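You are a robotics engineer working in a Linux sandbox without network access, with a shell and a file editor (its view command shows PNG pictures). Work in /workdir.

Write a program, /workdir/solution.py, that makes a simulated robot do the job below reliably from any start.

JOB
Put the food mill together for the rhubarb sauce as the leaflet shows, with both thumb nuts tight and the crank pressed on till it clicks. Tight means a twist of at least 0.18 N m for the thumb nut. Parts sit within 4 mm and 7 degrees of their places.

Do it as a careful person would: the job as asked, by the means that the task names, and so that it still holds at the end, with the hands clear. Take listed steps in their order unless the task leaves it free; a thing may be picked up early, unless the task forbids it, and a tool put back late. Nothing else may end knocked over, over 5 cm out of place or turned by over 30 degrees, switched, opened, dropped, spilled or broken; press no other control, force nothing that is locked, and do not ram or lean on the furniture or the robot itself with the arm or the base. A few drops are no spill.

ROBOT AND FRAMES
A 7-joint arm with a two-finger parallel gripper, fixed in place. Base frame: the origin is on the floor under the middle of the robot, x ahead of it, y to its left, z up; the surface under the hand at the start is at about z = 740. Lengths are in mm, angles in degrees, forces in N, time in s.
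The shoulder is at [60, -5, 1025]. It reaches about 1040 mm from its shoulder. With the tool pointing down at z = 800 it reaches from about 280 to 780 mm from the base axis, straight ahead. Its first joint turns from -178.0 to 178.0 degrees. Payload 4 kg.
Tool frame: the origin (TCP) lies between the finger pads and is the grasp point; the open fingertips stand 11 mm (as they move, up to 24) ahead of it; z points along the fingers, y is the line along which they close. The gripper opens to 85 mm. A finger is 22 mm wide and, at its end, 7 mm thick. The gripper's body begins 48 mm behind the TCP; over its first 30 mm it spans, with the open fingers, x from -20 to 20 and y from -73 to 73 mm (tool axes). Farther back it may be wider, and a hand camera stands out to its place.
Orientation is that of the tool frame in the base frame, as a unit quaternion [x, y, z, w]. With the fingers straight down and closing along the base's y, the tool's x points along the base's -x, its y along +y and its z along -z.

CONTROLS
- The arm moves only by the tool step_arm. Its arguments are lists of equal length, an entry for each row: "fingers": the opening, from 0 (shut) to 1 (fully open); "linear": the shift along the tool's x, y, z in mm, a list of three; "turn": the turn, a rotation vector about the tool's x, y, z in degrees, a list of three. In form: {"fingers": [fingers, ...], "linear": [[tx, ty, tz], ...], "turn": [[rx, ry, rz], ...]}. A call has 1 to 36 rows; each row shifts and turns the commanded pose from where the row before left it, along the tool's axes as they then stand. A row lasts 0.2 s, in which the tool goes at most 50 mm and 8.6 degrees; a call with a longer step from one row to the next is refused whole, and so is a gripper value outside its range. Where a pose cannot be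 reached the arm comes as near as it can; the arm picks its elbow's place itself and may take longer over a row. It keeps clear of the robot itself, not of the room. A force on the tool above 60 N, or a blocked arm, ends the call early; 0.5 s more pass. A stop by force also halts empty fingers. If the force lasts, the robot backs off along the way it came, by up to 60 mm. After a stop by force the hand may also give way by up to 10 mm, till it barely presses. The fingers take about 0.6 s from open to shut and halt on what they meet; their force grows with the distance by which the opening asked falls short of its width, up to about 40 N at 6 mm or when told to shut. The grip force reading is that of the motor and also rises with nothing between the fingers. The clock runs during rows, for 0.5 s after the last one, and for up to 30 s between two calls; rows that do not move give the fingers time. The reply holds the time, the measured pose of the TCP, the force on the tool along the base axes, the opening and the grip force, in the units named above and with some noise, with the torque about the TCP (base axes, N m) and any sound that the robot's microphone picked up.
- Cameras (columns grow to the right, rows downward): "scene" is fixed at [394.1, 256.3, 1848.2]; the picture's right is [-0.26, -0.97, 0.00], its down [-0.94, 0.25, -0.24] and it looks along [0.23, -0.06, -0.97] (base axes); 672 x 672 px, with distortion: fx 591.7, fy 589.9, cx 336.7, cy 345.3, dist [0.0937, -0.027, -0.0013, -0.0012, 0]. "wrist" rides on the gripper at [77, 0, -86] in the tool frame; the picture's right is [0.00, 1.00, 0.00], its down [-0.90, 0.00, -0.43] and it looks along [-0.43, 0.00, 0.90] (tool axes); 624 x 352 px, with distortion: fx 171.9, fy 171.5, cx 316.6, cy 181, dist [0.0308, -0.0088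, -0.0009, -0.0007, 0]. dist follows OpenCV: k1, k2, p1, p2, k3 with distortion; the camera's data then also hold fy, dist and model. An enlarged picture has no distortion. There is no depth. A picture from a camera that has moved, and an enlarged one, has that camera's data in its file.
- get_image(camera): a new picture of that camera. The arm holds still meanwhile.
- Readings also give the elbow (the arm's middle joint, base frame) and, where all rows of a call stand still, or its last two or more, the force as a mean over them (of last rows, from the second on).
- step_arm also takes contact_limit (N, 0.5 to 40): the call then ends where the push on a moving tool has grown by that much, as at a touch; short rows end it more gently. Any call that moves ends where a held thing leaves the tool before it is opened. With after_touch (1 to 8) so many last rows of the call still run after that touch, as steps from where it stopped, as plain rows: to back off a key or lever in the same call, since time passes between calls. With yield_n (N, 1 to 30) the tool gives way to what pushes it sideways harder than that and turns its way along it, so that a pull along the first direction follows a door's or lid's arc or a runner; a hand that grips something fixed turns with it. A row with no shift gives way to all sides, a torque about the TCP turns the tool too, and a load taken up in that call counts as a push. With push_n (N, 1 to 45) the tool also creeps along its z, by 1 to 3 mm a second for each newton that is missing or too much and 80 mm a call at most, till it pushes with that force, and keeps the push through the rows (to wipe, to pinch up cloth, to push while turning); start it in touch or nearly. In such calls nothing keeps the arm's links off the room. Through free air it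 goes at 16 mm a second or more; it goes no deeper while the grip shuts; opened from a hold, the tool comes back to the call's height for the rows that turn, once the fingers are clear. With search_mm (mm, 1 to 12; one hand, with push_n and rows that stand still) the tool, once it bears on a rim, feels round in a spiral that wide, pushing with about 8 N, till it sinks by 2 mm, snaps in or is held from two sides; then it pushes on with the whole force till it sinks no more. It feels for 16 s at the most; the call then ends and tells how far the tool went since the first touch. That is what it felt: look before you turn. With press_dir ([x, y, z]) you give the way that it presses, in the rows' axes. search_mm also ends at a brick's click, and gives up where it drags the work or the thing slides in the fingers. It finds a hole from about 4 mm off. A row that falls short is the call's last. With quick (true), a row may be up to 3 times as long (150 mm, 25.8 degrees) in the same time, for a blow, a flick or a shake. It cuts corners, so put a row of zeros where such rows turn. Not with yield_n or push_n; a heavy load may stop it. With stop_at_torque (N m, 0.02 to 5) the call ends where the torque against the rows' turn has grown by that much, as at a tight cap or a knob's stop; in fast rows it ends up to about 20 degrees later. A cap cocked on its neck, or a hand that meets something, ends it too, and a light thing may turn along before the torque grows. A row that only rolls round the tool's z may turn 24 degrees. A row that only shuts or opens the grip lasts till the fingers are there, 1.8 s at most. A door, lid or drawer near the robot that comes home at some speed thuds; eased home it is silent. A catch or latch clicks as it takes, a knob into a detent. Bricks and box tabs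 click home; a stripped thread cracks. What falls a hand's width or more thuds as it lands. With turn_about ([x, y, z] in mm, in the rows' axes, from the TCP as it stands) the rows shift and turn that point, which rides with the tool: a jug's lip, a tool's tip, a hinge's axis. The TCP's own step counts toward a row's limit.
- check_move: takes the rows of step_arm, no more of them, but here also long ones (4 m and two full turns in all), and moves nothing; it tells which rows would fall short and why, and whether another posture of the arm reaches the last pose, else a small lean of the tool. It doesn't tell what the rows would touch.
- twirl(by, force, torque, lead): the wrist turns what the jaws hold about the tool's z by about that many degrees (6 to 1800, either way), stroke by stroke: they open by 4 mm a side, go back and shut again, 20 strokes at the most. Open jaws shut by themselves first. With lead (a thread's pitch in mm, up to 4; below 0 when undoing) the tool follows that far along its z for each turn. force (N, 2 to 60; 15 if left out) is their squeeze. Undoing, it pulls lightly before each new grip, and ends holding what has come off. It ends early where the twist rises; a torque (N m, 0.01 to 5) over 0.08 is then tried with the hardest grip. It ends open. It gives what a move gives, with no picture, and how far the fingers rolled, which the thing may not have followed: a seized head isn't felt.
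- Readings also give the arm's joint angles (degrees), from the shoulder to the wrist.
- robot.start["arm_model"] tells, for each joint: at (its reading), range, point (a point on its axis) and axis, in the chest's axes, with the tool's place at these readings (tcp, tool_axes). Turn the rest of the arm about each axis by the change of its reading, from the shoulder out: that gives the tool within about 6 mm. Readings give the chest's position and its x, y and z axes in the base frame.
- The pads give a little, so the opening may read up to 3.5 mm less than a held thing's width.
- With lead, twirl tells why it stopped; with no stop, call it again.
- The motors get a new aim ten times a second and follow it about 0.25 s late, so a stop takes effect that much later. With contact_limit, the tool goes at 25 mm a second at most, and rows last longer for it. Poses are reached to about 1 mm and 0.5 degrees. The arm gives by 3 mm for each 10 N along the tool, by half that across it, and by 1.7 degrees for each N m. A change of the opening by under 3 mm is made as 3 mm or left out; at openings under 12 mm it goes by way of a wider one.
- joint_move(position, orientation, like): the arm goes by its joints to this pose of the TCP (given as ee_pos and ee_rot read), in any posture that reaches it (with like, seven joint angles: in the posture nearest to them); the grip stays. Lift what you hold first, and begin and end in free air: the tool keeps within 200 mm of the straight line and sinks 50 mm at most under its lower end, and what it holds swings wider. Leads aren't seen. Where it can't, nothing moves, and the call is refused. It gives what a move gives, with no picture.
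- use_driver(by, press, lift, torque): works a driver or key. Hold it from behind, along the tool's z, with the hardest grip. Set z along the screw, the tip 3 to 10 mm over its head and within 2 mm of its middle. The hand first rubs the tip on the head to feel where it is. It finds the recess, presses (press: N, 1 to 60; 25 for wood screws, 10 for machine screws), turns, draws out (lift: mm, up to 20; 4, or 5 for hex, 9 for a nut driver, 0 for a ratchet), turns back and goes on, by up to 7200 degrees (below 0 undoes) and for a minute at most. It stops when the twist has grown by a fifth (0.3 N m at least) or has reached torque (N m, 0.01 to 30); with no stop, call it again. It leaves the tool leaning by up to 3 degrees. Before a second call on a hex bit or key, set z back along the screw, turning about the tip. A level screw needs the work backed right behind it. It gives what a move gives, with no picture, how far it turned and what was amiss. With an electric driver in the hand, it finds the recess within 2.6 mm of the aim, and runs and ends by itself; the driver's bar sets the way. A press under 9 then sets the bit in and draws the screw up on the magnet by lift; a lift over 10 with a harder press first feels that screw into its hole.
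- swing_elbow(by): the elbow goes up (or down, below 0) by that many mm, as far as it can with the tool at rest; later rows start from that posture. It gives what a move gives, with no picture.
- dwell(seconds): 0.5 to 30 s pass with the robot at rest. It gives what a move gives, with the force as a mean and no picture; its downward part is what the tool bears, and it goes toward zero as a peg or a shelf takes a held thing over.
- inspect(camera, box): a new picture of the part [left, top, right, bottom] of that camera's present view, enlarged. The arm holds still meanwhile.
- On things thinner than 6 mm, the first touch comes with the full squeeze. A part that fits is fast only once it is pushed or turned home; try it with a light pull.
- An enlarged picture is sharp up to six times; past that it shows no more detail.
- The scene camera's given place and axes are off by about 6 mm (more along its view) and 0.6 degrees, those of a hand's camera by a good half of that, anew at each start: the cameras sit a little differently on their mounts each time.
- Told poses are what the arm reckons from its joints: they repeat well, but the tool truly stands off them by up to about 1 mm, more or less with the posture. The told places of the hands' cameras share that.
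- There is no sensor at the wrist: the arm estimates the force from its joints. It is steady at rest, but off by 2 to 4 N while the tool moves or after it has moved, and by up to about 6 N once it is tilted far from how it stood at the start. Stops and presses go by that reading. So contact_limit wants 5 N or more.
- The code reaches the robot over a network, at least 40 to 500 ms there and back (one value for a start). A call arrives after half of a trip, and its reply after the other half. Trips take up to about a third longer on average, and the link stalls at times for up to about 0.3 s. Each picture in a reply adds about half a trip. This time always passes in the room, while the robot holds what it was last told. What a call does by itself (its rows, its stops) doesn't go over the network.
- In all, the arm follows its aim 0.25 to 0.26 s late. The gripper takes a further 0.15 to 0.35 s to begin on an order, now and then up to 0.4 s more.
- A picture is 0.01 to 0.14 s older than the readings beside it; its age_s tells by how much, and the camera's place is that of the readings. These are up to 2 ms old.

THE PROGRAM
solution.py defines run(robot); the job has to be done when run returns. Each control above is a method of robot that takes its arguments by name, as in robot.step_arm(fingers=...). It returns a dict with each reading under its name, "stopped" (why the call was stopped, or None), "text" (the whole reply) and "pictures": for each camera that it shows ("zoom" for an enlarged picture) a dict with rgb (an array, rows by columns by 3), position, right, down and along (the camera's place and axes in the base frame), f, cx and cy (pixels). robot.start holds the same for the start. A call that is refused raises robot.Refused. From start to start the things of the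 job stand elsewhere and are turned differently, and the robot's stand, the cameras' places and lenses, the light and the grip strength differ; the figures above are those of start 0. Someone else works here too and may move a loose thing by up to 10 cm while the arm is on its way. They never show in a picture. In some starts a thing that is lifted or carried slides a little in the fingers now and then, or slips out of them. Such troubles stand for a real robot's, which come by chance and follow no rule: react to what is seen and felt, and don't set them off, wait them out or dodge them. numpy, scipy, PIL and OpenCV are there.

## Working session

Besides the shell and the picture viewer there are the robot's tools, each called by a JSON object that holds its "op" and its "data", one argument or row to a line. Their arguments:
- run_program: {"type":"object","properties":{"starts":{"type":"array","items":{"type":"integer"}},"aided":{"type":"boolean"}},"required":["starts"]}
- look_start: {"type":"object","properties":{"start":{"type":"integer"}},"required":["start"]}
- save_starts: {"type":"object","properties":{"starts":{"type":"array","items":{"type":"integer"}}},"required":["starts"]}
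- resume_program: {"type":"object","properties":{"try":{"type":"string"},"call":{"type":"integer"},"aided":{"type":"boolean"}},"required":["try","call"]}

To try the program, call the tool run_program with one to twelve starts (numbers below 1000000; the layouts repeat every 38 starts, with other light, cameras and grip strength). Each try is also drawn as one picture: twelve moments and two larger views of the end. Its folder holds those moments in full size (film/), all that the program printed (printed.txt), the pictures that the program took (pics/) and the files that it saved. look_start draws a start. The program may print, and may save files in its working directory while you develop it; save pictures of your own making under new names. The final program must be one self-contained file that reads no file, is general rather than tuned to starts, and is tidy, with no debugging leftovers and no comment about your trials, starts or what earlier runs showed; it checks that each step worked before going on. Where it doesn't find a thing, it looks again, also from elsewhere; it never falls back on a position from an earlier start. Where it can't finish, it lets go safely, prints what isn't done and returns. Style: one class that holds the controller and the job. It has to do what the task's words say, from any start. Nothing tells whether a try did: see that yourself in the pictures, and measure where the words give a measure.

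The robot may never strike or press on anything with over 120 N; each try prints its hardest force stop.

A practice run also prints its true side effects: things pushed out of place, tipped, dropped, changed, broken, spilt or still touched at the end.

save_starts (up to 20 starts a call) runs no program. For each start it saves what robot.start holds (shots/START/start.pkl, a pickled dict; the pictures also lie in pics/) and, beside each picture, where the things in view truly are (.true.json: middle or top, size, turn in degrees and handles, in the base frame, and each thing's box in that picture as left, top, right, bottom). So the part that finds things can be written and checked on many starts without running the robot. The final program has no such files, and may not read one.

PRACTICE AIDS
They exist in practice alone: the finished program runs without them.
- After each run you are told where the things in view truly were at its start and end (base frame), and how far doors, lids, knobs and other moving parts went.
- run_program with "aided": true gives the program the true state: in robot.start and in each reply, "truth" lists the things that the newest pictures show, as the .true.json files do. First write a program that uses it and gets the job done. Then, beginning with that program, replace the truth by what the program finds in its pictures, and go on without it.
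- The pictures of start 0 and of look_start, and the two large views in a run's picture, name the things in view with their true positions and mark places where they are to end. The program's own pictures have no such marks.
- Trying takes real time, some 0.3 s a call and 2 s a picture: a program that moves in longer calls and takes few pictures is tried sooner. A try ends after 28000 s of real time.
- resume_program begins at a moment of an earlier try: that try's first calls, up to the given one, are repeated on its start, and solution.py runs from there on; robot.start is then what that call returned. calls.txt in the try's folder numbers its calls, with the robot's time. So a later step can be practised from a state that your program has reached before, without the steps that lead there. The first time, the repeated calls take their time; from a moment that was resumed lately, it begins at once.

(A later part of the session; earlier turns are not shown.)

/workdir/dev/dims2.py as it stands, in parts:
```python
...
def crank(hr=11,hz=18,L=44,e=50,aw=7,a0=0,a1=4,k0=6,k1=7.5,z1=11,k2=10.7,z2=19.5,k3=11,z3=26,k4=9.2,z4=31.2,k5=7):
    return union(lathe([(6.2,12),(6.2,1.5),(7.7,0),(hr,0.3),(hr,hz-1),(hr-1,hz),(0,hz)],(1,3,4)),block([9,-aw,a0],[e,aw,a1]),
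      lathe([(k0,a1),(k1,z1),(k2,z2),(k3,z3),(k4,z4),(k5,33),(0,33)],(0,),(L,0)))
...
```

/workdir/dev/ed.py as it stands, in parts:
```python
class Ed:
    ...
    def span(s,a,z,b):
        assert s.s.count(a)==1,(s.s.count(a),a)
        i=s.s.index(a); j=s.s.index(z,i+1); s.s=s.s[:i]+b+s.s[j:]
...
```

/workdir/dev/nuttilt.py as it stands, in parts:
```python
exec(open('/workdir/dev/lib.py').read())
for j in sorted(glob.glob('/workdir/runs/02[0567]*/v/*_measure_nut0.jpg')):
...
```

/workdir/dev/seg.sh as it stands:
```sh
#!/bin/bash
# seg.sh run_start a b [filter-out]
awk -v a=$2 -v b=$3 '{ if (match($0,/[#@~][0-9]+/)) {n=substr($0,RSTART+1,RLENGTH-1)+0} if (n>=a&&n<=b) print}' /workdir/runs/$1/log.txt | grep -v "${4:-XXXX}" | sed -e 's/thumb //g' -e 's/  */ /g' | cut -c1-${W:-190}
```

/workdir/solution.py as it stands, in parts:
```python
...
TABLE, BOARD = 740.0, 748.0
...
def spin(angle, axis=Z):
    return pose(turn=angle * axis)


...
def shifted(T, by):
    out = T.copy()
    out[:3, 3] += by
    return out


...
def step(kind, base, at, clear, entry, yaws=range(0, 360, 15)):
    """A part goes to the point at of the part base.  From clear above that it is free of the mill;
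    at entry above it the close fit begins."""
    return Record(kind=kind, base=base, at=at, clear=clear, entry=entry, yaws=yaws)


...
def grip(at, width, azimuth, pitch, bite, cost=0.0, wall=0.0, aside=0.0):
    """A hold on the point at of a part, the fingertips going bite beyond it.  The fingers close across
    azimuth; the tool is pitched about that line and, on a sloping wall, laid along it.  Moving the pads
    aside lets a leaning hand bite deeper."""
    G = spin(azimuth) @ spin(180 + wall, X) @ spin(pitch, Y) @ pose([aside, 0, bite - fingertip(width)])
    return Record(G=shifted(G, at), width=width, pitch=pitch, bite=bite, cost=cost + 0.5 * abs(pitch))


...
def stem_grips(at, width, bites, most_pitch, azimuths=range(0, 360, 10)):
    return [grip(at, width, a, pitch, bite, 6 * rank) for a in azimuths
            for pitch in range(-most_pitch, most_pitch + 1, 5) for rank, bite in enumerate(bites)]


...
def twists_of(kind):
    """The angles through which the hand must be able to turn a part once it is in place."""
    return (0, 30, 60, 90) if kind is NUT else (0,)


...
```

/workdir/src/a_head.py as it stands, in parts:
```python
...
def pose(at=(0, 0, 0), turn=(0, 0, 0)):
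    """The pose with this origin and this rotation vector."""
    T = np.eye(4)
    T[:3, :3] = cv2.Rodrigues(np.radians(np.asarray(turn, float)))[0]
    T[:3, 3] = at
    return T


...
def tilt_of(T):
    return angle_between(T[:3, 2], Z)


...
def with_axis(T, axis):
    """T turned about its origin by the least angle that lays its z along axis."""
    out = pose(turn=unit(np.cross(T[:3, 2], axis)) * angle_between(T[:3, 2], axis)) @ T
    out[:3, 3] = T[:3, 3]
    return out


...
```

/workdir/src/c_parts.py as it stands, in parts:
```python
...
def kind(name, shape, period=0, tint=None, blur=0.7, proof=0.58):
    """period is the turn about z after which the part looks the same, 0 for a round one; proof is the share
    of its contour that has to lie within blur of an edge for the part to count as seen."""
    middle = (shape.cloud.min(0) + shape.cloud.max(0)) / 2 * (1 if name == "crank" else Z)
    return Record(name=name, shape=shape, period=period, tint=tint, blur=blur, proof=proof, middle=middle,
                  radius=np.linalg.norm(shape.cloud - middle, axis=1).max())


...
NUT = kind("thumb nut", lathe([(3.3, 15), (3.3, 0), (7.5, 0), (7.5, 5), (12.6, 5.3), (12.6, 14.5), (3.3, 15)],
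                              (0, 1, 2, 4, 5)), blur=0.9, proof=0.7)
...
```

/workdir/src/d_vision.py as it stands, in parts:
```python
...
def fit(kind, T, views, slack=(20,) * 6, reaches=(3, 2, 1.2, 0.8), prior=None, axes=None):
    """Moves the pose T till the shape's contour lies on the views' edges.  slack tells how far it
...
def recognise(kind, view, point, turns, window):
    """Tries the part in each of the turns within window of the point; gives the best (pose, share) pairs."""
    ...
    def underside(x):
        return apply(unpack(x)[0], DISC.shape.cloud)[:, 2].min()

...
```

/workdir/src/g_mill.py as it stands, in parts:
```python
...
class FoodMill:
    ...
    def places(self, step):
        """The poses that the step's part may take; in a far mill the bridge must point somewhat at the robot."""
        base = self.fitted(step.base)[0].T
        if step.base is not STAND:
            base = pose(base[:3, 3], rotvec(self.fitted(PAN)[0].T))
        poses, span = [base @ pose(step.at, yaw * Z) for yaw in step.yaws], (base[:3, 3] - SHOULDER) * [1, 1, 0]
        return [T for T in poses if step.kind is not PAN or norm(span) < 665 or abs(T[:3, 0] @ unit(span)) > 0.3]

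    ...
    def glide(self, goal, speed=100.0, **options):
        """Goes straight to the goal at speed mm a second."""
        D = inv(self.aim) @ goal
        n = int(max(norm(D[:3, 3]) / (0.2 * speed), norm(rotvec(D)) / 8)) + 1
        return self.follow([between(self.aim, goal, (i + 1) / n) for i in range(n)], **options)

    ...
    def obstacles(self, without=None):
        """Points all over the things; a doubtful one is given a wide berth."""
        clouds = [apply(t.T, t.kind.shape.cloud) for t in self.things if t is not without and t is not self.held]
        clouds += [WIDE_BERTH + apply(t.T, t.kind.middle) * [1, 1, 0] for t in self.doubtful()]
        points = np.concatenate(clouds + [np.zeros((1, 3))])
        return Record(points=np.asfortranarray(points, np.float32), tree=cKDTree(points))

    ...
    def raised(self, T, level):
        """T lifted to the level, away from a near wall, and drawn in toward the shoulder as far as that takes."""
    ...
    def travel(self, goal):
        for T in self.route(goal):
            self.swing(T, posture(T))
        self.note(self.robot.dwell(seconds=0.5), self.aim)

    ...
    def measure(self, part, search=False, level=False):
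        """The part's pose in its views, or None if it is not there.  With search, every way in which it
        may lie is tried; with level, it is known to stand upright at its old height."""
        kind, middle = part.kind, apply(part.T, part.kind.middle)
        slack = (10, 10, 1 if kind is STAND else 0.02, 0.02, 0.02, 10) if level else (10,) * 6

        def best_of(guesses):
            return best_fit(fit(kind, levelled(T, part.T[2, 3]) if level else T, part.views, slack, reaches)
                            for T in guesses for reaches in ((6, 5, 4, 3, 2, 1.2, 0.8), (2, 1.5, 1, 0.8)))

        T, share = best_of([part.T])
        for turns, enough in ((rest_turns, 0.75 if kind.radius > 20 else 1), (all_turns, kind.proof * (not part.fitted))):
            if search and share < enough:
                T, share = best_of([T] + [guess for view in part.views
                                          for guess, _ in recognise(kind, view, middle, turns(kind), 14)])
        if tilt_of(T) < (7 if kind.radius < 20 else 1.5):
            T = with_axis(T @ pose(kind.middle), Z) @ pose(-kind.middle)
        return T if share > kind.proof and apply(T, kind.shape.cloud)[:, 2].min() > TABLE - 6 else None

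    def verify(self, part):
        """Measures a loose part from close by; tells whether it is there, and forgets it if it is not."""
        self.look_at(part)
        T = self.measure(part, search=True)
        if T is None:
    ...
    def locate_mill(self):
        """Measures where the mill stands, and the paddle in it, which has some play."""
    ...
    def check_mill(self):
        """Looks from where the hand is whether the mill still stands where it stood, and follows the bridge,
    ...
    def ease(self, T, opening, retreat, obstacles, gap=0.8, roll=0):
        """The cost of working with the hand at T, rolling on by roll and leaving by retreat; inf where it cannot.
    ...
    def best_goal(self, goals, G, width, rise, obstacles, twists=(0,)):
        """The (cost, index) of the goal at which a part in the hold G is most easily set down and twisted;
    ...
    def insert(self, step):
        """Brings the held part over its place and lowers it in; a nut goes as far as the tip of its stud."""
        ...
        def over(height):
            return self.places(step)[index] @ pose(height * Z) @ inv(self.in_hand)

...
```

View /tmp/a.jpg

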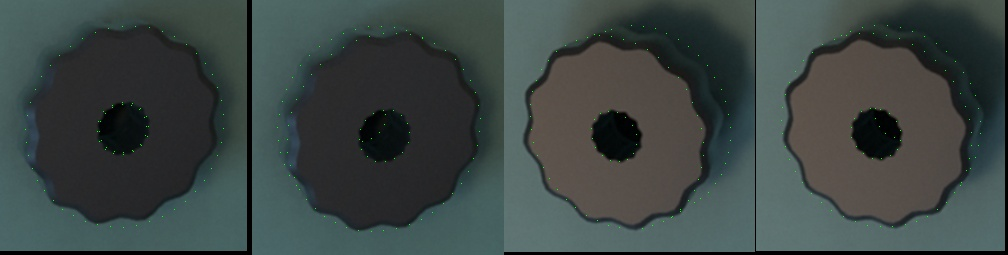

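```bash
cd /workdir && python - <<'EOF'
import sys; sys.path.insert(0,'/workdir/dev')
from ed import Ed
with Ed('src/g_mill.py') as e:
    e.span('''        T, share = best_of([part.T])
''','''        return T if share > kind.proof and''','''        T, share = best_of([part.T])
        stages = (rest_turns, 0.75 if kind.radius > 20 else 1), (all_turns, 0 if part.fitted else kind.proof)
        for turns, enough in stages:
            if search and share < enough:
                T, share = best_of([T] + [guess for view in part.views
                                          for guess, _ in recognise(kind, view, middle, turns(kind), 14)])
        upright = with_axis(T @ pose(kind.middle), Z) @ pose(-kind.middle)
        if tilt_of(T) < (7 if kind.radius < 20 else 1.5):
            T = upright
        elif kind is NUT and tilt_of(T) < 25:
            upright, support = fit(kind, upright, part.views, (10, 10, 10, 0.02, 0.02, 10))
            T = upright if support > share - 0.05 else T
''')
EOF
cat dev/ed.py; grep -n "def measure" -A28 src/g_mill.py; awk 'length>120{print FILENAME": "FNR": "$0}' src/*.py
```

```text
class Ed:
    def __init__(s,p): s.p='/workdir/'+p; s.s=open(s.p).read()
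    def __enter__(s): return s
    def __call__(s,a,b):
        assert s.s.count(a)==1,(s.s.count(a),a)
        s.s=s.s.replace(a,b)
    def span(s,a,z,b):
        assert s.s.count(a)==1,(s.s.count(a),a)
        i=s.s.index(a); j=s.s.index(z,i+1); s.s=s.s[:i]+b+s.s[j:]
    def __exit__(s,e,*a):
        if e is None: open(s.p,'w').write(s.s)
387:    def measure(self, part, search=False, level=False):
388-        """The part's pose in its views, or None if it is not there.  With search, every way in which it
389-        may lie is tried; with level, it is known to stand upright at its old height."""
390-        kind, middle = part.kind, apply(part.T, part.kind.middle)
391-        slack = (10, 10, 1 if kind is STAND else 0.02, 0.02, 0.02, 10) if level else (10,) * 6
392-
393-        def best_of(guesses):
394-            return best_fit(fit(kind, levelled(T, part.T[2, 3]) if level else T, part.views, slack, reaches)
395-                            for T in guesses for reaches in ((6, 5, 4, 3, 2, 1.2, 0.8), (2, 1.5, 1, 0.8)))
396-
397-        T, share = best_of([part.T])
398-        stages = (rest_turns, 0.75 if kind.radius > 20 else 1), (all_turns, 0 if part.fitted else kind.proof)
399-        for turns, enough in stages:
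400-            if search and share < enough:
401-                T, share = best_of([T] + [guess for view in part.views
402-                                          for guess, _ in recognise(kind, view, middle, turns(kind), 14)])
403-        upright = with_axis(T @ pose(kind.middle), Z) @ pose(-kind.middle)
404-        if tilt_of(T) < (7 if kind.radius < 20 else 1.5):
405-            T = upright
406-        elif kind is NUT and tilt_of(T) < 25:
407-            upright, support = fit(kind, upright, part.views, (10, 10, 10, 0.02, 0.02, 10))
408-            T = upright if support > share - 0.05 else T
409-        return T if share > kind.proof and apply(T, kind.shape.cloud)[:, 2].min() > TABLE - 6 else None
410-
411-    def verify(self, part):
412-        """Measures a loose part from close by; tells whether it is there, and forgets it if it is not."""
413-        self.look_at(part)
414-        T = self.measure(part, search=True)
415-        if T is None:
src/d_vision.py: 240:     result = least_squares(errors, rough, args=[level for level in (TABLE, BOARD) if abs(underside(rough) - level) < 3.5])
src/g_mill.py: 202:             poses.append(self.raised(self.aim, self.aim[2, 3] + height) if height > 16 else shifted(self.aim, height * Z))
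src/g_mill.py: 357:             T = base @ spin(-lean, Y) @ spin(roll) @ spin(180, X) @ pose([-45 - 50 * bool(self.held), aside * ahead, -ahead])
src/g_mill.py: 735:         index = self.best_goal(self.places(step), grip.G, grip.width, step.clear + 18, self.obstacles(), twists_of(kind))[1]
src/g_mill.py: 824:         poses = [crank.T @ g.G @ pose(9 * np.sign(g.pitch) * X) for g in stem_grips(18 * Z, 0, [0], 20, range(0, 360, 30))]
src/g_mill.py: 825:         cost, T = min(((self.ease(shifted(T, 4 * Z), 0, 26 * Z, obstacles), T) for T in poses), key=lambda pair: pair[0])
```

```bash
cd /workdir && python - <<'EOF'
import sys; sys.path.insert(0,'/workdir/dev')
from ed import Ed
with Ed('src/d_vision.py') as e:
    e('''    result = least_squares(errors, rough, args=[level for level in (TABLE, BOARD) if abs(underside(rough) - level) < 3.5])
''','''    rests_on = [level for level in (TABLE, BOARD) if abs(underside(rough) - level) < 3.5]
    result = least_squares(errors, rough, args=rests_on)
''')
with Ed('src/g_mill.py') as e:
    e('''        for height in range(8, 130, 8):
            poses.append(self.raised(self.aim, self.aim[2, 3] + height) if height > 16 else shifted(self.aim, height * Z))
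            if height > 30 and''','''        for lift in range(8, 130, 8):
            poses.append(self.raised(self.aim, self.aim[2, 3] + lift) if lift > 16 else shifted(self.aim, lift * Z))
            if lift > 30 and''')
    e('''        for lean, roll, aside in itertools.product((0, 15, 30, 45), range(-135, 136, 45), (-0.4, 0, 0.4)):
            T = base @ spin(-lean, Y) @ spin(roll) @ spin(180, X) @ pose([-45 - 50 * bool(self.held), aside * ahead, -ahead])
''','''        for lean, roll, aside in itertools.product((0, 15, 30, 45), range(-135, 136, 45), (-0.4, 0, 0.4)):
            back = pose([-95 if self.held else -45, aside * ahead, -ahead])
            T = base @ spin(-lean, Y) @ spin(roll) @ spin(180, X) @ back
''')
    e('''        kind, grip = step.kind, self.held.grip
        index = self.best_goal(self.places(step), grip.G, grip.width, step.clear + 18, self.obstacles(), twists_of(kind))[1]
''','''        kind, grip, hover = step.kind, self.held.grip, step.clear + 18
        index = self.best_goal(self.places(step), grip.G, grip.width, hover, self.obstacles(), twists_of(kind))[1]
''')
    e('''        self.travel(over(step.clear + 18))
        if not self.check_mill():
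            self.locate_mill()
            self.travel(over(step.clear + 18))
''','''        self.travel(over(hover))
        if not self.check_mill():
            self.locate_mill()
            self.travel(over(hover))
''')
    e('''        self.glide(over(step.clear + 12), 25)''','''        self.glide(over(hover - 6), 25)''')
    e('''        obstacles = self.obstacles()
        poses = [crank.T @ g.G @ pose(9 * np.sign(g.pitch) * X) for g in stem_grips(18 * Z, 0, [0], 20, range(0, 360, 30))]
        cost, T = min(((self.ease(shifted(T, 4 * Z), 0, 26 * Z, obstacles), T) for T in poses), key=lambda pair: pair[0])
        if cost == np.inf:
            raise RuntimeError("no way to press on the crank")
''','''        obstacles, grips = self.obstacles(), stem_grips(18 * Z, 0, [0], 20, range(0, 360, 30))
        poses = [crank.T @ g.G @ pose(9 * np.sign(g.pitch) * X) for g in grips]
        costs = [self.ease(shifted(T, 4 * Z), 0, 26 * Z, obstacles) for T in poses]
        if min(costs) == np.inf:
            raise RuntimeError("no way to press on the crank")
        T = poses[np.argmin(costs)]
''')
EOF
./build.sh && python -c "import ast;ast.parse(open('solution.py').read())" && cat build.sh && python -m pyflakes solution.py 2>&1 | head
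```

```text
#!/bin/bash
# usage: build.sh [state first last]
cd /workdir; cat src/*.py dev/tail.py > solution.py
if [ -n "$1" ]; then echo "RESUME=('$1',$2,$3)" >> solution.py; else echo "RESUME=None" >> solution.py; fi
python -m py_compile solution.py
python3.13: No module named pyflakes
```

{"op": "run_program", "data": {
  "starts": [23,27,58,59,60,61,62,63,64,65,114,119],
  "aided": true
}}

```text
start 23: the program ran to its end; ended at 1570 s after 865 calls; force stops 0; side effects: none; picture: runs/028_start23/film.png
truly, at the start (base frame, mm): mill stand middle [666.0, 156.0, 755.0], turned -83.0 degrees; mill leg middle [540.0, 310.0, 790.0], turned 90.0 degrees; mill leg middle [590.0, 310.0, 790.0], turned 90.0 degrees; mill leg middle [640.0, 310.0, 790.0], turned 90.0 degrees; sauce bowl middle [561.0, 532.0, 771.0], turned 175.0 degrees; mill pan middle [750.0, 488.0, 784.0], turned -120.0 degrees; sieve disc middle [522.0, -243.0, 759.0], turned 174.0 degrees; mill paddle middle [571.0, -13.0, 793.0], turned -174.0 degrees; mill spring middle [600.0, -144.0, 759.0], turned 112.0 degrees; mill bridge middle [782.0, -132.0, 759.0], turned -89.0 degrees; thumb nut middle [510.0, -108.0, 755.0], turned -74.0 degrees; thumb nut middle [716.0, -263.0, 756.0], turned 75.0 degrees; mill crank middle [728.0, -62.0, 760.0], turned -59.0 degrees; mill parts board middle [662.0, -134.0, 750.0], turned -89.0 degrees
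truly, at the end (base frame, mm): mill stand middle [666.0, 156.0, 755.0], turned -83.0 degrees; mill leg middle [624.0, 211.0, 794.0], turned -138.0 degrees; mill leg middle [639.0, 91.0, 794.0], turned 0.0 degrees; sauce bowl middle [665.0, 156.0, 775.0], turned 68.0 degrees; mill pan middle [663.0, 148.0, 861.0], turned 157.0 degrees; sieve disc middle [667.0, 154.0, 840.0], turned 79.0 degrees; mill paddle middle [667.0, 155.0, 877.0], turned 164.0 degrees; mill spring middle [668.0, 154.0, 871.0], turned 20.0 degrees; mill bridge middle [667.0, 156.0, 886.0], turned 157.0 degrees; thumb nut middle [598.0, 184.0, 897.0], turned -63.0 degrees; thumb nut middle [734.0, 127.0, 897.0], turned 132.0 degrees; mill crank middle [687.0, 146.0, 928.0], turned -23.0 degrees
865 The food mill is put together.

start 27: the program ran to its end; ended at 1855 s after 916 calls; force stops 0; side effects: none; picture: runs/028_start27/film.png
truly, at the start (base frame, mm): mill stand middle [724.0, 244.0, 755.0], turned 3.0 degrees; mill leg middle [520.0, 435.0, 790.0], turned 84.0 degrees; mill leg middle [570.0, 430.0, 790.0], turned 84.0 degrees; mill leg middle [619.0, 425.0, 790.0], turned 84.0 degrees; sauce bowl middle [539.0, 587.0, 771.0], turned 4.0 degrees; mill pan middle [743.0, 642.0, 784.0], turned 95.0 degrees; sieve disc middle [680.0, 65.0, 759.0], turned 90.0 degrees; mill paddle middle [490.0, 133.0, 792.0], turned -62.0 degrees; mill spring middle [813.0, -170.0, 751.0], turned 157.0 degrees; mill bridge middle [770.0, -5.0, 759.0], turned -90.0 degrees; thumb nut middle [547.0, -166.0, 748.0], turned -85.0 degrees; thumb nut middle [488.0, -85.0, 751.0], turned 168.0 degrees; mill crank middle [690.0, -34.0, 760.0], turned -157.0 degrees; mill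 parts board middle [650.0, -5.0, 750.0], turned -90.0 degrees
truly, at the end (base frame, mm): mill stand middle [724.0, 244.0, 755.0], turned 3.0 degrees; mill leg middle [720.0, 314.0, 794.0], turned 8.0 degrees; mill leg middle [666.0, 205.0, 794.0], turned 180.0 degrees; sauce bowl middle [724.0, 243.0, 775.0], turned -93.0 degrees; mill pan middle [723.0, 253.0, 861.0], turned 3.0 degrees; sieve disc middle [723.0, 245.0, 840.0], turned 62.0 degrees; mill paddle middle [723.0, 244.0, 877.0], turned -173.0 degrees; mill spring middle [724.0, 245.0, 871.0], turned 112.0 degrees; mill bridge middle [724.0, 244.0, 886.0], turned 4.0 degrees; thumb nut middle [798.0, 248.0, 897.0], turned 86.0 degrees; thumb nut middle [650.0, 240.0, 897.0], turned 104.0 degrees; mill crank middle [746.0, 246.0, 928.0], turned 3.0 degrees
916 The food mill is put together.

start 58: the program ran to its end; ended at 1733 s after 1061 calls; force stops 0; side effects: none; picture: runs/028_start58/film.png
truly, at the start (base frame, mm): mill stand middle [720.0, 87.0, 755.0], turned -82.0 degrees; mill leg middle [529.0, 247.0, 790.0], turned 91.0 degrees; mill leg middle [579.0, 248.0, 790.0], turned 91.0 degrees; mill leg middle [629.0, 250.0, 790.0], turned 91.0 degrees; sauce bowl middle [522.0, 403.0, 771.0], turned -102.0 degrees; mill pan middle [766.0, 444.0, 784.0], turned -54.0 degrees; sieve disc middle [692.0, -122.0, 759.0], turned -29.0 degrees; mill paddle middle [583.0, -106.0, 793.0], turned -90.0 degrees; mill spring middle [693.0, -230.0, 759.0], turned 160.0 degrees; mill bridge middle [788.0, -176.0, 759.0], turned -90.0 degrees; thumb nut middle [556.0, -32.0, 749.0], turned -157.0 degrees; thumb nut middle [620.0, -225.0, 756.0], turned -149.0 degrees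; mill crank middle [679.0, -312.0, 755.0], turned -115.0 degrees
truly, at the end (base frame, mm): mill stand middle [720.0, 87.0, 755.0], turned -82.0 degrees; mill leg middle [694.0, 22.0, 794.0], turned -24.0 degrees; mill leg middle [676.0, 142.0, 794.0], turned -4.0 degrees; sauce bowl middle [720.0, 88.0, 775.0], turned 150.0 degrees; mill pan middle [714.0, 94.0, 861.0], turned 38.0 degrees; sieve disc middle [720.0, 87.0, 840.0], turned -138.0 degrees; mill paddle middle [720.0, 87.0, 877.0], turned -139.0 degrees; mill spring middle [720.0, 87.0, 871.0], turned -118.0 degrees; mill bridge middle [720.0, 88.0, 886.0], turned 38.0 degrees; thumb nut middle [661.0, 41.0, 897.0], turned 85.0 degrees; thumb nut middle [777.0, 133.0, 897.0], turned 9.0 degrees; mill crank middle [703.0, 72.0, 928.0], turned -140.0 degrees
224 Setback: stopped in row 1: the held thing left the tool; the commanded pose is now the mea
296 Setback: stopped in row 13: the held thing left the tool; the commanded pose is now the me
788 Setback: stopped in row 9: the held thing left the tool; the commanded pose is now the mea
1061 The food mill is put together.

start 59: the program ran to its end; ended at 1842 s after 919 calls; force stops 1, the hardest at 60 N; side effects: none; picture: runs/028_start59/film.png
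truly, at the start (base frame, mm): mill stand middle [622.0, 286.0, 755.0], turned 175.0 degrees; mill leg middle [447.0, 476.0, 790.0], turned 94.0 degrees; mill leg middle [497.0, 479.0, 790.0], turned 94.0 degrees; mill leg middle [547.0, 482.0, 790.0], turned 94.0 degrees; sauce bowl middle [442.0, 627.0, 771.0], turned -164.0 degrees; mill pan middle [604.0, 669.0, 784.0], turned -180.0 degrees; sieve disc middle [604.0, 109.0, 759.0], turned 153.0 degrees; mill paddle middle [478.0, 89.0, 793.0], turned -91.0 degrees; mill spring middle [596.0, -106.0, 759.0], turned -70.0 degrees; mill bridge middle [681.0, 14.0, 759.0], turned -91.0 degrees; thumb nut middle [494.0, -28.0, 756.0], turned -89.0 degrees; thumb nut middle [445.0, 20.0, 756.0], turned 34.0 degrees; mill crank middle [612.0, -37.0, 760.0], turned 119.0 degrees; mill parts board middle [561.0, 17.0, 750.0], turned -91.0 degrees
truly, at the end (base frame, mm): mill stand middle [622.0, 286.0, 755.0], turned 175.0 degrees; mill leg middle [564.0, 326.0, 794.0], turned -117.0 degrees; mill leg middle [617.0, 216.0, 795.0], turned 57.0 degrees; sauce bowl middle [622.0, 286.0, 775.0], turned 100.0 degrees; mill pan middle [622.0, 277.0, 861.0], turned 176.0 degrees; sieve disc middle [622.0, 286.0, 840.0], turned 71.0 degrees; mill paddle middle [623.0, 286.0, 877.0], turned 170.0 degrees; mill spring middle [624.0, 286.0, 871.0], turned -159.0 degrees; mill bridge middle [622.0, 286.0, 886.0], turned 176.0 degrees; thumb nut middle [696.0, 280.0, 897.0], turned -109.0 degrees; thumb nut middle [548.0, 291.0, 897.0], turned 100.0 degrees; mill crank middle [531.0, 23.0, 765.0], turned -7.0 degrees
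286 Setback: the pan does not sit in its place
863 Setback: the force on the tool passed its limit at 60 N (the readings are from after the s
885 Setback: the arm did not get there
888 Setback: the arm did not get there
891 Setback: the arm did not get there
894 Setback: the arm did not get there
897 Setback: the arm did not get there
900 Setback: the arm did not get there
903 Setback: the arm did not get there
906 Setback: the arm did not get there
919 Not done: crank

start 60: the program ran to its end; ended at 1435 s after 880 calls; force stops 0; side effects: none; picture: runs/028_start60/film.png
truly, at the start (base frame, mm): mill stand middle [613.0, 250.0, 755.0], turned -165.0 degrees; mill leg middle [490.0, 410.0, 790.0], turned 90.0 degrees; mill leg middle [540.0, 410.0, 790.0], turned 90.0 degrees; mill leg middle [590.0, 410.0, 790.0], turned 90.0 degrees; sauce bowl middle [485.0, 616.0, 771.0], turned -36.0 degrees; mill pan middle [688.0, 632.0, 784.0], turned -41.0 degrees; sieve disc middle [583.0, 43.0, 759.0], turned 23.0 degrees; mill paddle middle [437.0, 49.0, 793.0], turned -9.0 degrees; mill spring middle [584.0, -65.0, 759.0], turned -152.0 degrees; mill bridge middle [710.0, -36.0, 759.0], turned -90.0 degrees; thumb nut middle [561.0, -136.0, 756.0], turned 118.0 degrees; thumb nut middle [501.0, -58.0, 755.0], turned -129.0 degrees; mill crank middle [628.0, -135.0, 760.0], turned 156.0 degrees; mill parts board middle [590.0, -36.0, 750.0], turned -90.0 degrees
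truly, at the end (base frame, mm): mill stand middle [613.0, 250.0, 755.0], turned -165.0 degrees; mill leg middle [631.0, 183.0, 794.0], turned -9.0 degrees; mill leg middle [545.0, 268.0, 794.0], turned 21.0 degrees; mill leg middle [662.0, 300.0, 794.0], turned 17.0 degrees; sauce bowl middle [613.0, 251.0, 775.0], turned -137.0 degrees; mill pan middle [619.0, 257.0, 861.0], turned -45.0 degrees; sieve disc middle [614.0, 251.0, 840.0], turned 74.0 degrees; mill paddle middle [613.0, 251.0, 877.0], turned -45.0 degrees; mill spring middle [614.0, 252.0, 871.0], turned -113.0 degrees; mill bridge middle [612.0, 251.0, 886.0], turned 134.0 degrees; thumb nut middle [665.0, 198.0, 897.0], turned 120.0 degrees; thumb nut middle [561.0, 303.0, 897.0], turned -89.0 degrees; mill crank middle [629.0, 236.0, 928.0], turned -45.0 degrees
166 Setback: stopped in row 4: the held thing left the tool; the commanded pose is now the mea
880 The food mill is put together.

start 61: the program ran to its end; ended at 1615 s after 855 calls; force stops 0; side effects: none; picture: runs/028_start61/film.png
truly, at the start (base frame, mm): mill stand middle [666.0, 156.0, 755.0], turned -83.0 degrees; mill leg middle [540.0, 310.0, 790.0], turned 90.0 degrees; mill leg middle [590.0, 310.0, 790.0], turned 90.0 degrees; mill leg middle [640.0, 310.0, 790.0], turned 90.0 degrees; sauce bowl middle [561.0, 532.0, 771.0], turned 175.0 degrees; mill pan middle [750.0, 488.0, 784.0], turned -120.0 degrees; sieve disc middle [522.0, -243.0, 759.0], turned 174.0 degrees; mill paddle middle [571.0, -13.0, 793.0], turned -174.0 degrees; mill spring middle [600.0, -144.0, 759.0], turned 112.0 degrees; mill bridge middle [782.0, -132.0, 759.0], turned -89.0 degrees; thumb nut middle [510.0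, -108.0, 755.0], turned -74.0 degrees; thumb nut middle [716.0, -263.0, 756.0], turned 75.0 degrees; mill crank middle [728.0, -62.0, 760.0], turned -59.0 degrees; mill parts board middle [662.0, -134.0, 750.0], turned -89.0 degrees
truly, at the end (base frame, mm): mill stand middle [666.0, 156.0, 755.0], turned -83.0 degrees; mill leg middle [624.0, 211.0, 794.0], turned -159.0 degrees; mill leg middle [639.0, 91.0, 794.0], turned -10.0 degrees; sauce bowl middle [666.0, 157.0, 775.0], turned 68.0 degrees; mill pan middle [663.0, 148.0, 861.0], turned 157.0 degrees; sieve disc middle [666.0, 155.0, 840.0], turned 74.0 degrees; mill paddle middle [665.0, 156.0, 878.0], turned 157.0 degrees; mill spring middle [666.0, 155.0, 871.0], turned 18.0 degrees; mill bridge middle [665.0, 156.0, 886.0], turned -23.0 degrees; thumb nut middle [598.0, 185.0, 897.0], turned -100.0 degrees; thumb nut middle [734.0, 127.0, 897.0], turned -169.0 degrees; mill crank middle [686.0, 147.0, 928.0], turned -22.0 degrees
855 The food mill is put together.

start 62: the program ran to its end; ended at 1500 s after 814 calls; force stops 0; side effects: none; picture: runs/028_start62/film.png
truly, at the start (base frame, mm): mill stand middle [545.0, 200.0, 755.0], turned 112.0 degrees; mill leg middle [509.0, 365.0, 790.0], turned 89.0 degrees; mill leg middle [559.0, 364.0, 790.0], turned 89.0 degrees; mill leg middle [609.0, 363.0, 790.0], turned 89.0 degrees; sauce bowl middle [513.0, 564.0, 771.0], turned 2.0 degrees; mill pan middle [692.0, 604.0, 783.0], turned -77.0 degrees; sieve disc middle [643.0, -60.0, 759.0], turned 15.0 degrees; mill paddle middle [482.0, -16.0, 793.0], turned 179.0 degrees; mill spring middle [567.0, -18.0, 759.0], turned 167.0 degrees; mill bridge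 middle [728.0, -92.0, 759.0], turned -92.0 degrees; thumb nut middle [629.0, -177.0, 756.0], turned 97.0 degrees; thumb nut middle [560.0, -176.0, 756.0], turned 88.0 degrees; mill crank middle [542.0, -240.0, 756.0], turned 173.0 degrees; mill pan board middle [621.0, 463.0, 751.0], turned -91.0 degrees
truly, at the end (base frame, mm): mill stand middle [545.0, 200.0, 755.0], turned 112.0 degrees; mill leg middle [600.0, 157.0, 794.0], turned 4.0 degrees; mill leg middle [554.0, 270.0, 794.0], turned 6.0 degrees; mill leg middle [480.0, 174.0, 794.0], turned -19.0 degrees; sauce bowl middle [545.0, 200.0, 775.0], turned -53.0 degrees; mill pan middle [546.0, 209.0, 861.0], turned -8.0 degrees; sieve disc middle [544.0, 199.0, 840.0], turned 100.0 degrees; mill paddle middle [544.0, 199.0, 877.0], turned 175.0 degrees; mill spring middle [545.0, 199.0, 871.0], turned -111.0 degrees; mill bridge middle [544.0, 200.0, 886.0], turned 172.0 degrees; thumb nut middle [618.0, 190.0, 897.0], turned 177.0 degrees; thumb nut middle [471.0, 211.0, 897.0], turned -172.0 degrees; mill crank middle [522.0, 203.0, 928.0], turned 172.0 degrees
747 Setback: the hand met something on its way to the crank
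810 The food mill is put together.

start 63: the program ran to its end; ended at 1568 s after 825 calls; force stops 0; side effects: none; picture: runs/028_start63/film.png
truly, at the start (base frame, mm): mill stand middle [481.0, 257.0, 755.0], turned 95.0 degrees; mill leg middle [389.0, 471.0, 790.0], turned 94.0 degrees; mill leg middle [439.0, 475.0, 790.0], turned 94.0 degrees; mill leg middle [489.0, 479.0, 790.0], turned 94.0 degrees; sauce bowl middle [343.0, 640.0, 771.0], turned 147.0 degrees; mill pan middle [556.0, 624.0, 784.0], turned -86.0 degrees; sieve disc middle [495.0, 53.0, 759.0], turned -145.0 degrees; mill paddle middle [369.0, 35.0, 794.0], turned -34.0 degrees; mill spring middle [583.0, -75.0, 759.0], turned -136.0 degrees; mill bridge middle [611.0, 8.0, 759.0], turned -84.0 degrees; thumb nut middle [552.0, -128.0, 756.0], turned -149.0 degrees; thumb nut middle [420.0, -110.0, 755.0], turned 122.0 degrees; mill crank middle [419.0, -56.0, 760.0], turned -3.0 degrees; mill parts board middle [492.0, -6.0, 750.0], turned -84.0 degrees
truly, at the end (base frame, mm): mill stand middle [481.0, 257.0, 755.0], turned 95.0 degrees; mill leg middle [412.0, 251.0, 794.0], turned 24.0 degrees; mill leg middle [511.0, 320.0, 794.0], turned 14.0 degrees; sauce bowl middle [482.0, 256.0, 775.0], turned 82.0 degrees; mill pan middle [473.0, 256.0, 861.0], turned 94.0 degrees; sieve disc middle [481.0, 256.0, 840.0], turned 139.0 degrees; mill paddle middle [482.0, 256.0, 877.0], turned 86.0 degrees; mill spring middle [481.0, 256.0, 871.0], turned 147.0 degrees; mill bridge middle [482.0, 257.0, 886.0], turned -86.0 degrees; thumb nut middle [476.0, 331.0, 897.0], turned -161.0 degrees; thumb nut middle [487.0, 183.0, 897.0], turned 102.0 degrees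; mill crank middle [481.0, 278.0, 928.0], turned 92.0 degrees
825 The food mill is put together.

start 64: the program ran to its end; ended at 1522 s after 924 calls; force stops 0; side effects: none; picture: runs/028_start64/film.png
truly, at the start (base frame, mm): mill stand middle [628.0, 203.0, 755.0], turned -77.0 degrees; mill leg middle [421.0, 394.0, 790.0], turned 88.0 degrees; mill leg middle [471.0, 393.0, 790.0], turned 88.0 degrees; mill leg middle [521.0, 391.0, 790.0], turned 88.0 degrees; sauce bowl middle [400.0, 538.0, 771.0], turned -146.0 degrees; mill pan middle [638.0, 606.0, 784.0], turned 23.0 degrees; sieve disc middle [603.0, -12.0, 759.0], turned 2.0 degrees; mill paddle middle [438.0, 34.0, 793.0], turned -174.0 degrees; mill spring middle [618.0, -173.0, 759.0], turned -131.0 degrees; mill bridge middle [682.0, -56.0, 759.0], turned -85.0 degrees; thumb nut middle [691.0, -170.0, 756.0], turned 118.0 degrees; thumb nut middle [437.0, -182.0, 756.0], turned 140.0 degrees; mill crank middle [518.0, -38.0, 760.0], turned 75.0 degrees; mill parts board middle [562.0, -66.0, 750.0], turned -85.0 degrees; mill pan board middle [534.0, 490.0, 751.0], turned -92.0 degrees
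truly, at the end (base frame, mm): mill stand middle [628.0, 203.0, 755.0], turned -77.0 degrees; mill leg middle [580.0, 254.0, 794.0], turned -138.0 degrees; mill leg middle [608.0, 136.0, 794.0], turned 8.0 degrees; sauce bowl middle [629.0, 202.0, 775.0], turned 57.0 degrees; mill pan middle [622.0, 209.0, 861.0], turned 43.0 degrees; sieve disc middle [628.0, 203.0, 840.0], turned 136.0 degrees; mill paddle middle [628.0, 202.0, 878.0], turned -137.0 degrees; mill spring middle [629.0, 202.0, 871.0], turned -2.0 degrees; mill bridge middle [627.0, 202.0, 886.0], turned -136.0 degrees; thumb nut middle [682.0, 253.0, 897.0], turned 136.0 degrees; thumb nut middle [574.0, 152.0, 897.0], turned -62.0 degrees; mill crank middle [644.0, 218.0, 928.0], turned 45.0 degrees
645 Setback: the thumb nut did not go in
672 Setback: the thumb nut slid in the fingers on its way
924 The food mill is put together.

start 65: the program ran to its end; ended at 1403 s after 895 calls; force stops 0; side effects: none; picture: runs/028_start65/film.png
truly, at the start (base frame, mm): mill stand middle [724.0, 243.0, 755.0], turned 3.0 degrees; mill leg middle [520.0, 434.0, 790.0], turned 84.0 degrees; mill leg middle [570.0, 429.0, 790.0], turned 84.0 degrees; mill leg middle [619.0, 424.0, 790.0], turned 84.0 degrees; sauce bowl middle [539.0, 587.0, 771.0], turned 4.0 degrees; mill pan middle [743.0, 642.0, 784.0], turned 94.0 degrees; sieve disc middle [680.0, 65.0, 759.0], turned 90.0 degrees; mill paddle middle [490.0, 133.0, 792.0], turned -62.0 degrees; mill spring middle [813.0, -170.0, 751.0], turned 157.0 degrees; mill bridge middle [770.0, -5.0, 759.0], turned -90.0 degrees; thumb nut middle [547.0, -166.0, 748.0], turned -86.0 degrees; thumb nut middle [488.0, -85.0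, 751.0], turned 168.0 degrees; mill crank middle [690.0, -35.0, 760.0], turned -157.0 degrees; mill pan board middle [639.0, 523.0, 751.0], turned -96.0 degrees
truly, at the end (base frame, mm): mill stand middle [724.0, 243.0, 755.0], turned 3.0 degrees; mill leg middle [666.0, 205.0, 794.0], turned -179.0 degrees; mill leg middle [720.0, 313.0, 794.0], turned -36.0 degrees; sauce bowl middle [724.0, 243.0, 775.0], turned -95.0 degrees; mill pan middle [723.0, 252.0, 861.0], turned 3.0 degrees; sieve disc middle [725.0, 243.0, 840.0], turned 91.0 degrees; mill paddle middle [725.0, 243.0, 877.0], turned -176.0 degrees; mill spring middle [726.0, 242.0, 871.0], turned 178.0 degrees; mill bridge middle [725.0, 244.0, 886.0], turned -176.0 degrees; thumb nut middle [839.0, 283.0, 747.0], turned 13.0 degrees; thumb nut middle [798.0, 247.0, 897.0], turned -132.0 degrees; mill crank middle [690.0, -35.0, 760.0], turned -157.0 degrees
570 Setback: the thumb nut does not sit in its place
844 Setback: no place from which to look at the thumb nut
854 Setback: no place from which to look at the thumb nut
863 Setback: no place from which to look at the thumb nut
872 Setback: no place from which to look at the thumb nut
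881 Setback: no place from which to look at the thumb nut
890 Setback: no place from which to look at the thumb nut
895 Not done: thumb nut, crank

start 114: the program ran to its end; ended at 1787 s after 936 calls; force stops 0; side effects: none; picture: runs/028_start114/film.png
truly, at the start (base frame, mm): mill stand middle [734.0, 162.0, 755.0], turned -92.0 degrees; mill leg middle [526.0, 347.0, 790.0], turned 84.0 degrees; mill leg middle [576.0, 342.0, 790.0], turned 84.0 degrees; mill leg middle [626.0, 337.0, 790.0], turned 84.0 degrees; sauce bowl middle [517.0, 523.0, 771.0], turned 29.0 degrees; mill pan middle [759.0, 547.0, 784.0], turned 53.0 degrees; sieve disc middle [690.0, -50.0, 759.0], turned 91.0 degrees; mill paddle middle [554.0, -12.0, 793.0], turned 118.0 degrees; mill spring middle [608.0, -191.0, 759.0], turned 10.0 degrees; mill bridge middle [780.0, -118.0, 759.0], turned -89.0 degrees; thumb nut middle [604.0, -243.0, 756.0], turned -78.0 degrees; thumb nut middle [744.0, -269.0, 752.0], turned 175.0 degrees; mill crank middle [532.0, -276.0, 757.0], turned -179.0 degrees
truly, at the end (base frame, mm): mill stand middle [734.0, 162.0, 755.0], turned -92.0 degrees; mill leg middle [701.0, 223.0, 794.0], turned -171.0 degrees; mill leg middle [698.0, 102.0, 794.0], turned -166.0 degrees; sauce bowl middle [734.0, 161.0, 775.0], turned -105.0 degrees; mill pan middle [730.0, 169.0, 861.0], turned 29.0 degrees; sieve disc middle [735.0, 162.0, 840.0], turned 60.0 degrees; mill paddle middle [735.0, 162.0, 878.0], turned 32.0 degrees; mill spring middle [736.0, 163.0, 871.0], turned -4.0 degrees; mill bridge middle [735.0, 162.0, 886.0], turned 29.0 degrees; thumb nut middle [799.0, 197.0, 897.0], turned -88.0 degrees; thumb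 nut middle [670.0, 126.0, 897.0], turned -148.0 degrees; mill crank middle [754.0, 174.0, 928.0], turned 31.0 degrees
936 The food mill is put together.

start 119: the program ran to its end; ended at 1488 s after 920 calls; force stops 0; side effects: none; picture: runs/028_start119/film.png
truly, at the start (base frame, mm): mill stand middle [546.0, 133.0, 755.0], turned -9.0 degrees; mill leg middle [458.0, 318.0, 790.0], turned 98.0 degrees; mill leg middle [508.0, 325.0, 790.0], turned 98.0 degrees; mill leg middle [557.0, 331.0, 790.0], turned 98.0 degrees; sauce bowl middle [427.0, 454.0, 771.0], turned 117.0 degrees; mill pan middle [660.0, 540.0, 784.0], turned -144.0 degrees; sieve disc middle [552.0, -35.0, 759.0], turned 168.0 degrees; mill paddle middle [385.0, -70.0, 788.0], turned 17.0 degrees; mill spring middle [413.0, -205.0, 759.0], turned -41.0 degrees; mill bridge middle [684.0, -121.0, 759.0], turned -89.0 degrees; thumb nut middle [534.0, -267.0, 751.0], turned -120.0 degrees; thumb nut middle [591.0, -113.0, 756.0], turned -68.0 degrees; mill crank middle [611.0, -275.0, 751.0], turned 17.0 degrees; mill parts board middle [564.0, -124.0, 750.0], turned -89.0 degrees
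truly, at the end (base frame, mm): mill stand middle [546.0, 133.0, 755.0], turned -9.0 degrees; mill leg middle [557.0, 202.0, 794.0], turned 1.0 degrees; mill leg middle [481.0, 108.0, 795.0], turned -4.0 degrees; sauce bowl middle [546.0, 132.0, 775.0], turned -12.0 degrees; mill pan middle [553.0, 128.0, 861.0], turned -129.0 degrees; sieve disc middle [547.0, 135.0, 840.0], turned 129.0 degrees; mill paddle middle [548.0, 134.0, 878.0], turned 50.0 degrees; mill spring middle [548.0, 134.0, 871.0], turned -79.0 degrees; mill bridge middle [547.0, 134.0, 886.0], turned -129.0 degrees; thumb nut middle [500.0, 76.0, 897.0], turned -59.0 degrees; thumb nut middle [593.0, 191.0, 897.0], turned -84.0 degrees; mill crank middle [562.0, 151.0, 928.0], turned 50.0 degrees
448 Setback: the thumb nut is no longer where it was
920 The food mill is put together.
```

```bash
cd /workdir && W=230 dev/seg.sh 028_start59 838 892 | cut -c1-200
```

```text
 #838 swing t1700 p[612.6,-25.3,883.6] F[-2.2,0.6,-1.5] w34.0 g0.2 q[-2,41,1,78,-1,61,-94]
 ~840 truth new mill crank [560.0, -64.0, 765.0] 1.0 0
 #841 swing t1706 p[564.2,-32.5,888.4] F[-1.0,0.1,0.1] w34.0 g0.1 q[-2,27,2,105,0,33,-139]
@843 measure crank share 0.70 at [560.4 -63.8 763.1] tilt 2.4 yaw 0.6 moved [2.6 2.2] err [ 0.4 0.2 -1.9] ttilt 0 tyaw 1
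 #844 set_fingers t1711 p[564.2,-32.6,888.1] F[-1.2,0.5,0.1] w34.0 g0.0 q[-2,27,2,105,0,33,-139]
 #845 swing t1718 p[536.8,-62.2,817.5] F[-0.7,-0.2,-1.9] w34.0 g0.1 q[-7,38,0,99,2,42,-15]
 #848 reach_for t1723 p[537.5,-63.1,772.8] F[0.4,-0.1,0.8] w34.0 g0.1 q[-6,43,0,100,2,35,-15] cont=9
 #849 set_fingers t1725 p[537.3,-63.3,773.3] F[0.3,-0.1,0.9] w21.6 g42.0 q[-6,43,0,100,2,35,-15]
@849 pre crank share 0.68 at [559.8 -63.6 763.1] tilt 2.4 yaw 0.6 moved [0.6 0. ] err [-0.2 0.4 -1.9] ttilt 0 tyaw 1
 #850 rise t1726 p[537.3,-63.4,805.6] F[-1.9,1.0,-2.3] w21.6 g41.8 q[-7,39,0,100,2,40,-14]
@851 hold crank share 0.70 at [559.8 -64.2 794.8] tilt 1.2 yaw -0.8 moved [1.3 2.6] err [-0.2 0.8 -2.2] ttilt 2 tyaw -2
 in hand vs plan [ 0.27 0.02 -0.36 -0.02 -2.38 1.27] pitch 0 bite 7 lean 2
 #852 swing t1731 p[631.3,96.5,888.0] F[-0.6,0.6,-0.8] w21.6 g41.7 q[11,43,2,72,1,63,-32]
 #853 swing t1732 p[631.9,97.0,887.0] F[0.0,1.5,-1.4] w21.6 g41.6 q[11,43,2,72,1,63,-32]
 #854 swing t1736 p[621.7,287.0,990.2] F[-0.6,1.5,-2.2] w21.6 g41.6 q[29,47,3,45,0,87,-50]
 #855 swing t1737 p[621.9,287.0,990.3] F[-0.7,1.9,-3.1] w21.6 g41.8 q[28,47,1,45,2,87,-51]
 #856 swing t1738 p[622.0,287.0,967.7] F[-0.8,0.1,-2.3] w21.6 g42.3 q[28,48,1,48,2,83,-51]
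@858 mill bridge share 0.77 at [621.2 286.6 885.6] tilt 0.0 yaw -4.1 moved [1.3 0.5] err [ 0.2 -0.4 -1.4] ttilt 0 tyaw 176
@859 hold crank share 0.36 at [645.1 283.9 947. ] tilt 0.6 yaw -6.3 moved [10.7 1.8] err [ 4.1 1.9 21. ] ttilt 70 tyaw -2
 in hand vs plan [ 0.27 0.02 -0.36 -0.02 -2.38 1.27] pitch 0 bite 7 lean 2
 #860 swing t1742 p[622.0,287.0,989.6] F[-0.8,0.5,-1.8] w21.6 g42.1 q[28,47,1,45,1,87,-51]
 #861 swing t1747 p[538.9,16.7,840.4] F[-1.2,0.0,-1.8] w21.6 g41.8 q[2,35,-1,99,2,43,-23]
 #862 swing t1748 p[539.0,16.7,840.0] F[-1.1,0.0,-1.8] w21.6 g41.7 q[2,35,-1,99,2,43,-23]
 #863 swing t1750 p[538.4,17.2,823.6] F[-1.0,0.1,-1.1] w21.6 g42.3 q[2,37,-1,100,2,41,-23] stops so far: 1, the hardest at 60 N stopped: the force on the tool passed its limit at 60 N (the readings 
Setback: the force on the tool passed its limit at 60 N (the readings are from after the stop); the commanded pose is now the measured one
 #864 rise t1751 p[538.8,17.2,856.5] F[0.2,0.0,-1.0] w21.6 g42.0 q[2,34,-1,98,2,46,-23] stops so far: 1, the hardest at 60 N
== begin 11 crank call 864 rt 2271 cpu 85
 #865 swing t1755 p[572.1,178.4,980.6] F[0.4,1.8,-1.5] w21.6 g41.9 q[15,34,-7,72,5,73,-19] stops so far: 1, the hardest at 60 N
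 #866 swing t1757 p[570.9,179.0,979.8] F[0.8,1.9,-0.7] w21.6 g41.8 q[18,34,-1,72,1,73,-16] stops so far: 1, the hardest at 60 N
 #867 swing t1760 p[494.0,327.4,1119.8] F[0.1,0.6,-0.9] w21.6 g41.3 q[34,34,-7,46,4,100,-12] stops so far: 1, the hardest at 60 N
 #868 swing t1762 p[494.0,327.3,1119.4] F[-0.6,0.9,-1.3] w21.6 g42.0 q[36,34,-1,46,0,100,-10] stops so far: 1, the hardest at 60 N
 #872 swing t1767 p[579.4,159.6,1119.5] F[-1.7,0.1,-1.1] w21.6 g42.2 q[17,34,0,46,0,100,10] stops so far: 1, the hardest at 60 N
 #873 swing t1768 p[579.3,159.9,1119.8] F[-1.7,0.2,-1.0] w21.6 g42.0 q[17,34,0,46,0,100,10] stops so far: 1, the hardest at 60 N
@876 measure bridge share 0.67 at [622.4 285.9 885. ] tilt 0.0 yaw 175.6 moved [1.4 0.3] err [ 0.4 -0.1 -1. ] ttilt 0 tyaw 176
@876 measure paddle share 0.86 at [623.4 286.1 877.5] tilt 0.0 yaw -9.8 moved [0.5 0.1] err [0.4 0.1 0.5] ttilt 0 tyaw 170
 #877 swing t1777 p[622.9,286.2,967.8] F[-1.0,0.6,-1.4] w21.6 g41.8 q[31,48,10,48,-6,83,-47] stops so far: 1, the hardest at 60 N
 #878 swing t1778 p[623.1,286.2,967.7] F[-0.9,0.9,-0.5] w21.6 g41.7 q[28,48,2,48,0,83,-50] stops so far: 1, the hardest at 60 N
@880 mill bridge share 0.74 at [622.2 285.7 885.7] tilt 0.0 yaw -4.0 moved [0.7 0.4] err [ 0.2 -0.3 -0.3] ttilt 0 tyaw 176
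@881 hold crank share 0.31 at [646.1 284. 947.2] tilt 1.4 yaw -4.8 moved [10.3 1.5] err [ 4.1 2. 21.2] ttilt 68 tyaw -4
 in hand vs plan [ 0.27 0.02 -0.36 -0.02 -2.38 1.27] pitch 0 bite 7 lean 2
 #882 swing t1783 p[623.0,286.4,990.3] F[-1.9,1.0,-1.1] w21.6 g41.9 q[28,47,2,45,0,87,-50] stops so far: 1, the hardest at 60 N
 #883 swing t1788 p[539.5,16.7,840.6] F[-2.0,0.8,-1.6] w21.6 g41.5 q[2,35,-1,99,2,44,-22] stops so far: 1, the hardest at 60 N
 #884 swing t1789 p[539.1,15.7,840.0] F[-2.1,0.7,-1.6] w21.6 g42.1 q[2,35,-1,99,2,44,-22] stops so far: 1, the hardest at 60 N
 #885 swing t1790 p[541.0,17.1,823.5] F[-6.0,1.6,26.2] w21.6 g42.1 q[2,37,-1,100,2,40,-23] stops so far: 1, the hardest at 60 N
Setback: the arm did not get there
 #886 rise t1792 p[538.3,16.7,841.7] F[-0.6,-0.2,-3.2] w21.6 g42.4 q[2,35,-1,99,2,44,-22] stops so far: 1, the hardest at 60 N
== begin 11 crank call 886 rt 2331 cpu 89
 #887 swing t1794 p[540.2,16.4,822.5] F[-7.5,-0.5,23.3] w21.6 g41.5 q[2,37,0,100,2,40,-23] stops so far: 1, the hardest at 60 N
 #888 swing t1795 p[540.3,16.4,822.4] F[-7.1,-0.7,22.6] w21.6 g41.9 q[2,37,0,100,2,40,-23] stops so far: 1, the hardest at 60 N
Setback: the arm did not get there
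 #889 rise t1796 p[539.0,16.6,842.2] F[-0.6,-0.2,-2.2] w21.6 g41.8 q[2,35,-1,99,2,44,-22] stops so far: 1, the hardest at 60 N
== begin 11 crank call 889 rt 2336 cpu 89
 #890 swing t1798 p[539.5,16.8,822.0] F[-6.0,0.7,22.3] w21.6 g41.5 q[2,37,0,100,2,40,-23] stops so far: 1, the hardest at 60 N
 #891 swing t1799 p[539.8,16.7,822.0] F[-5.7,0.4,22.5] w21.6 g42.0 q[2,37,0,100,2,40,-23] stops so far: 1, the hardest at 60 N
Setback: the arm did not get there
 #892 rise t1801 p[539.0,16.0,842.1] F[0.6,0.3,-0.6] w21.6 g41.9 q[2,35,-1,99,2,44,-22] stops so far: 1, the hardest at 60 N
== begin 11 crank call 892 rt 2341 cpu 89
```

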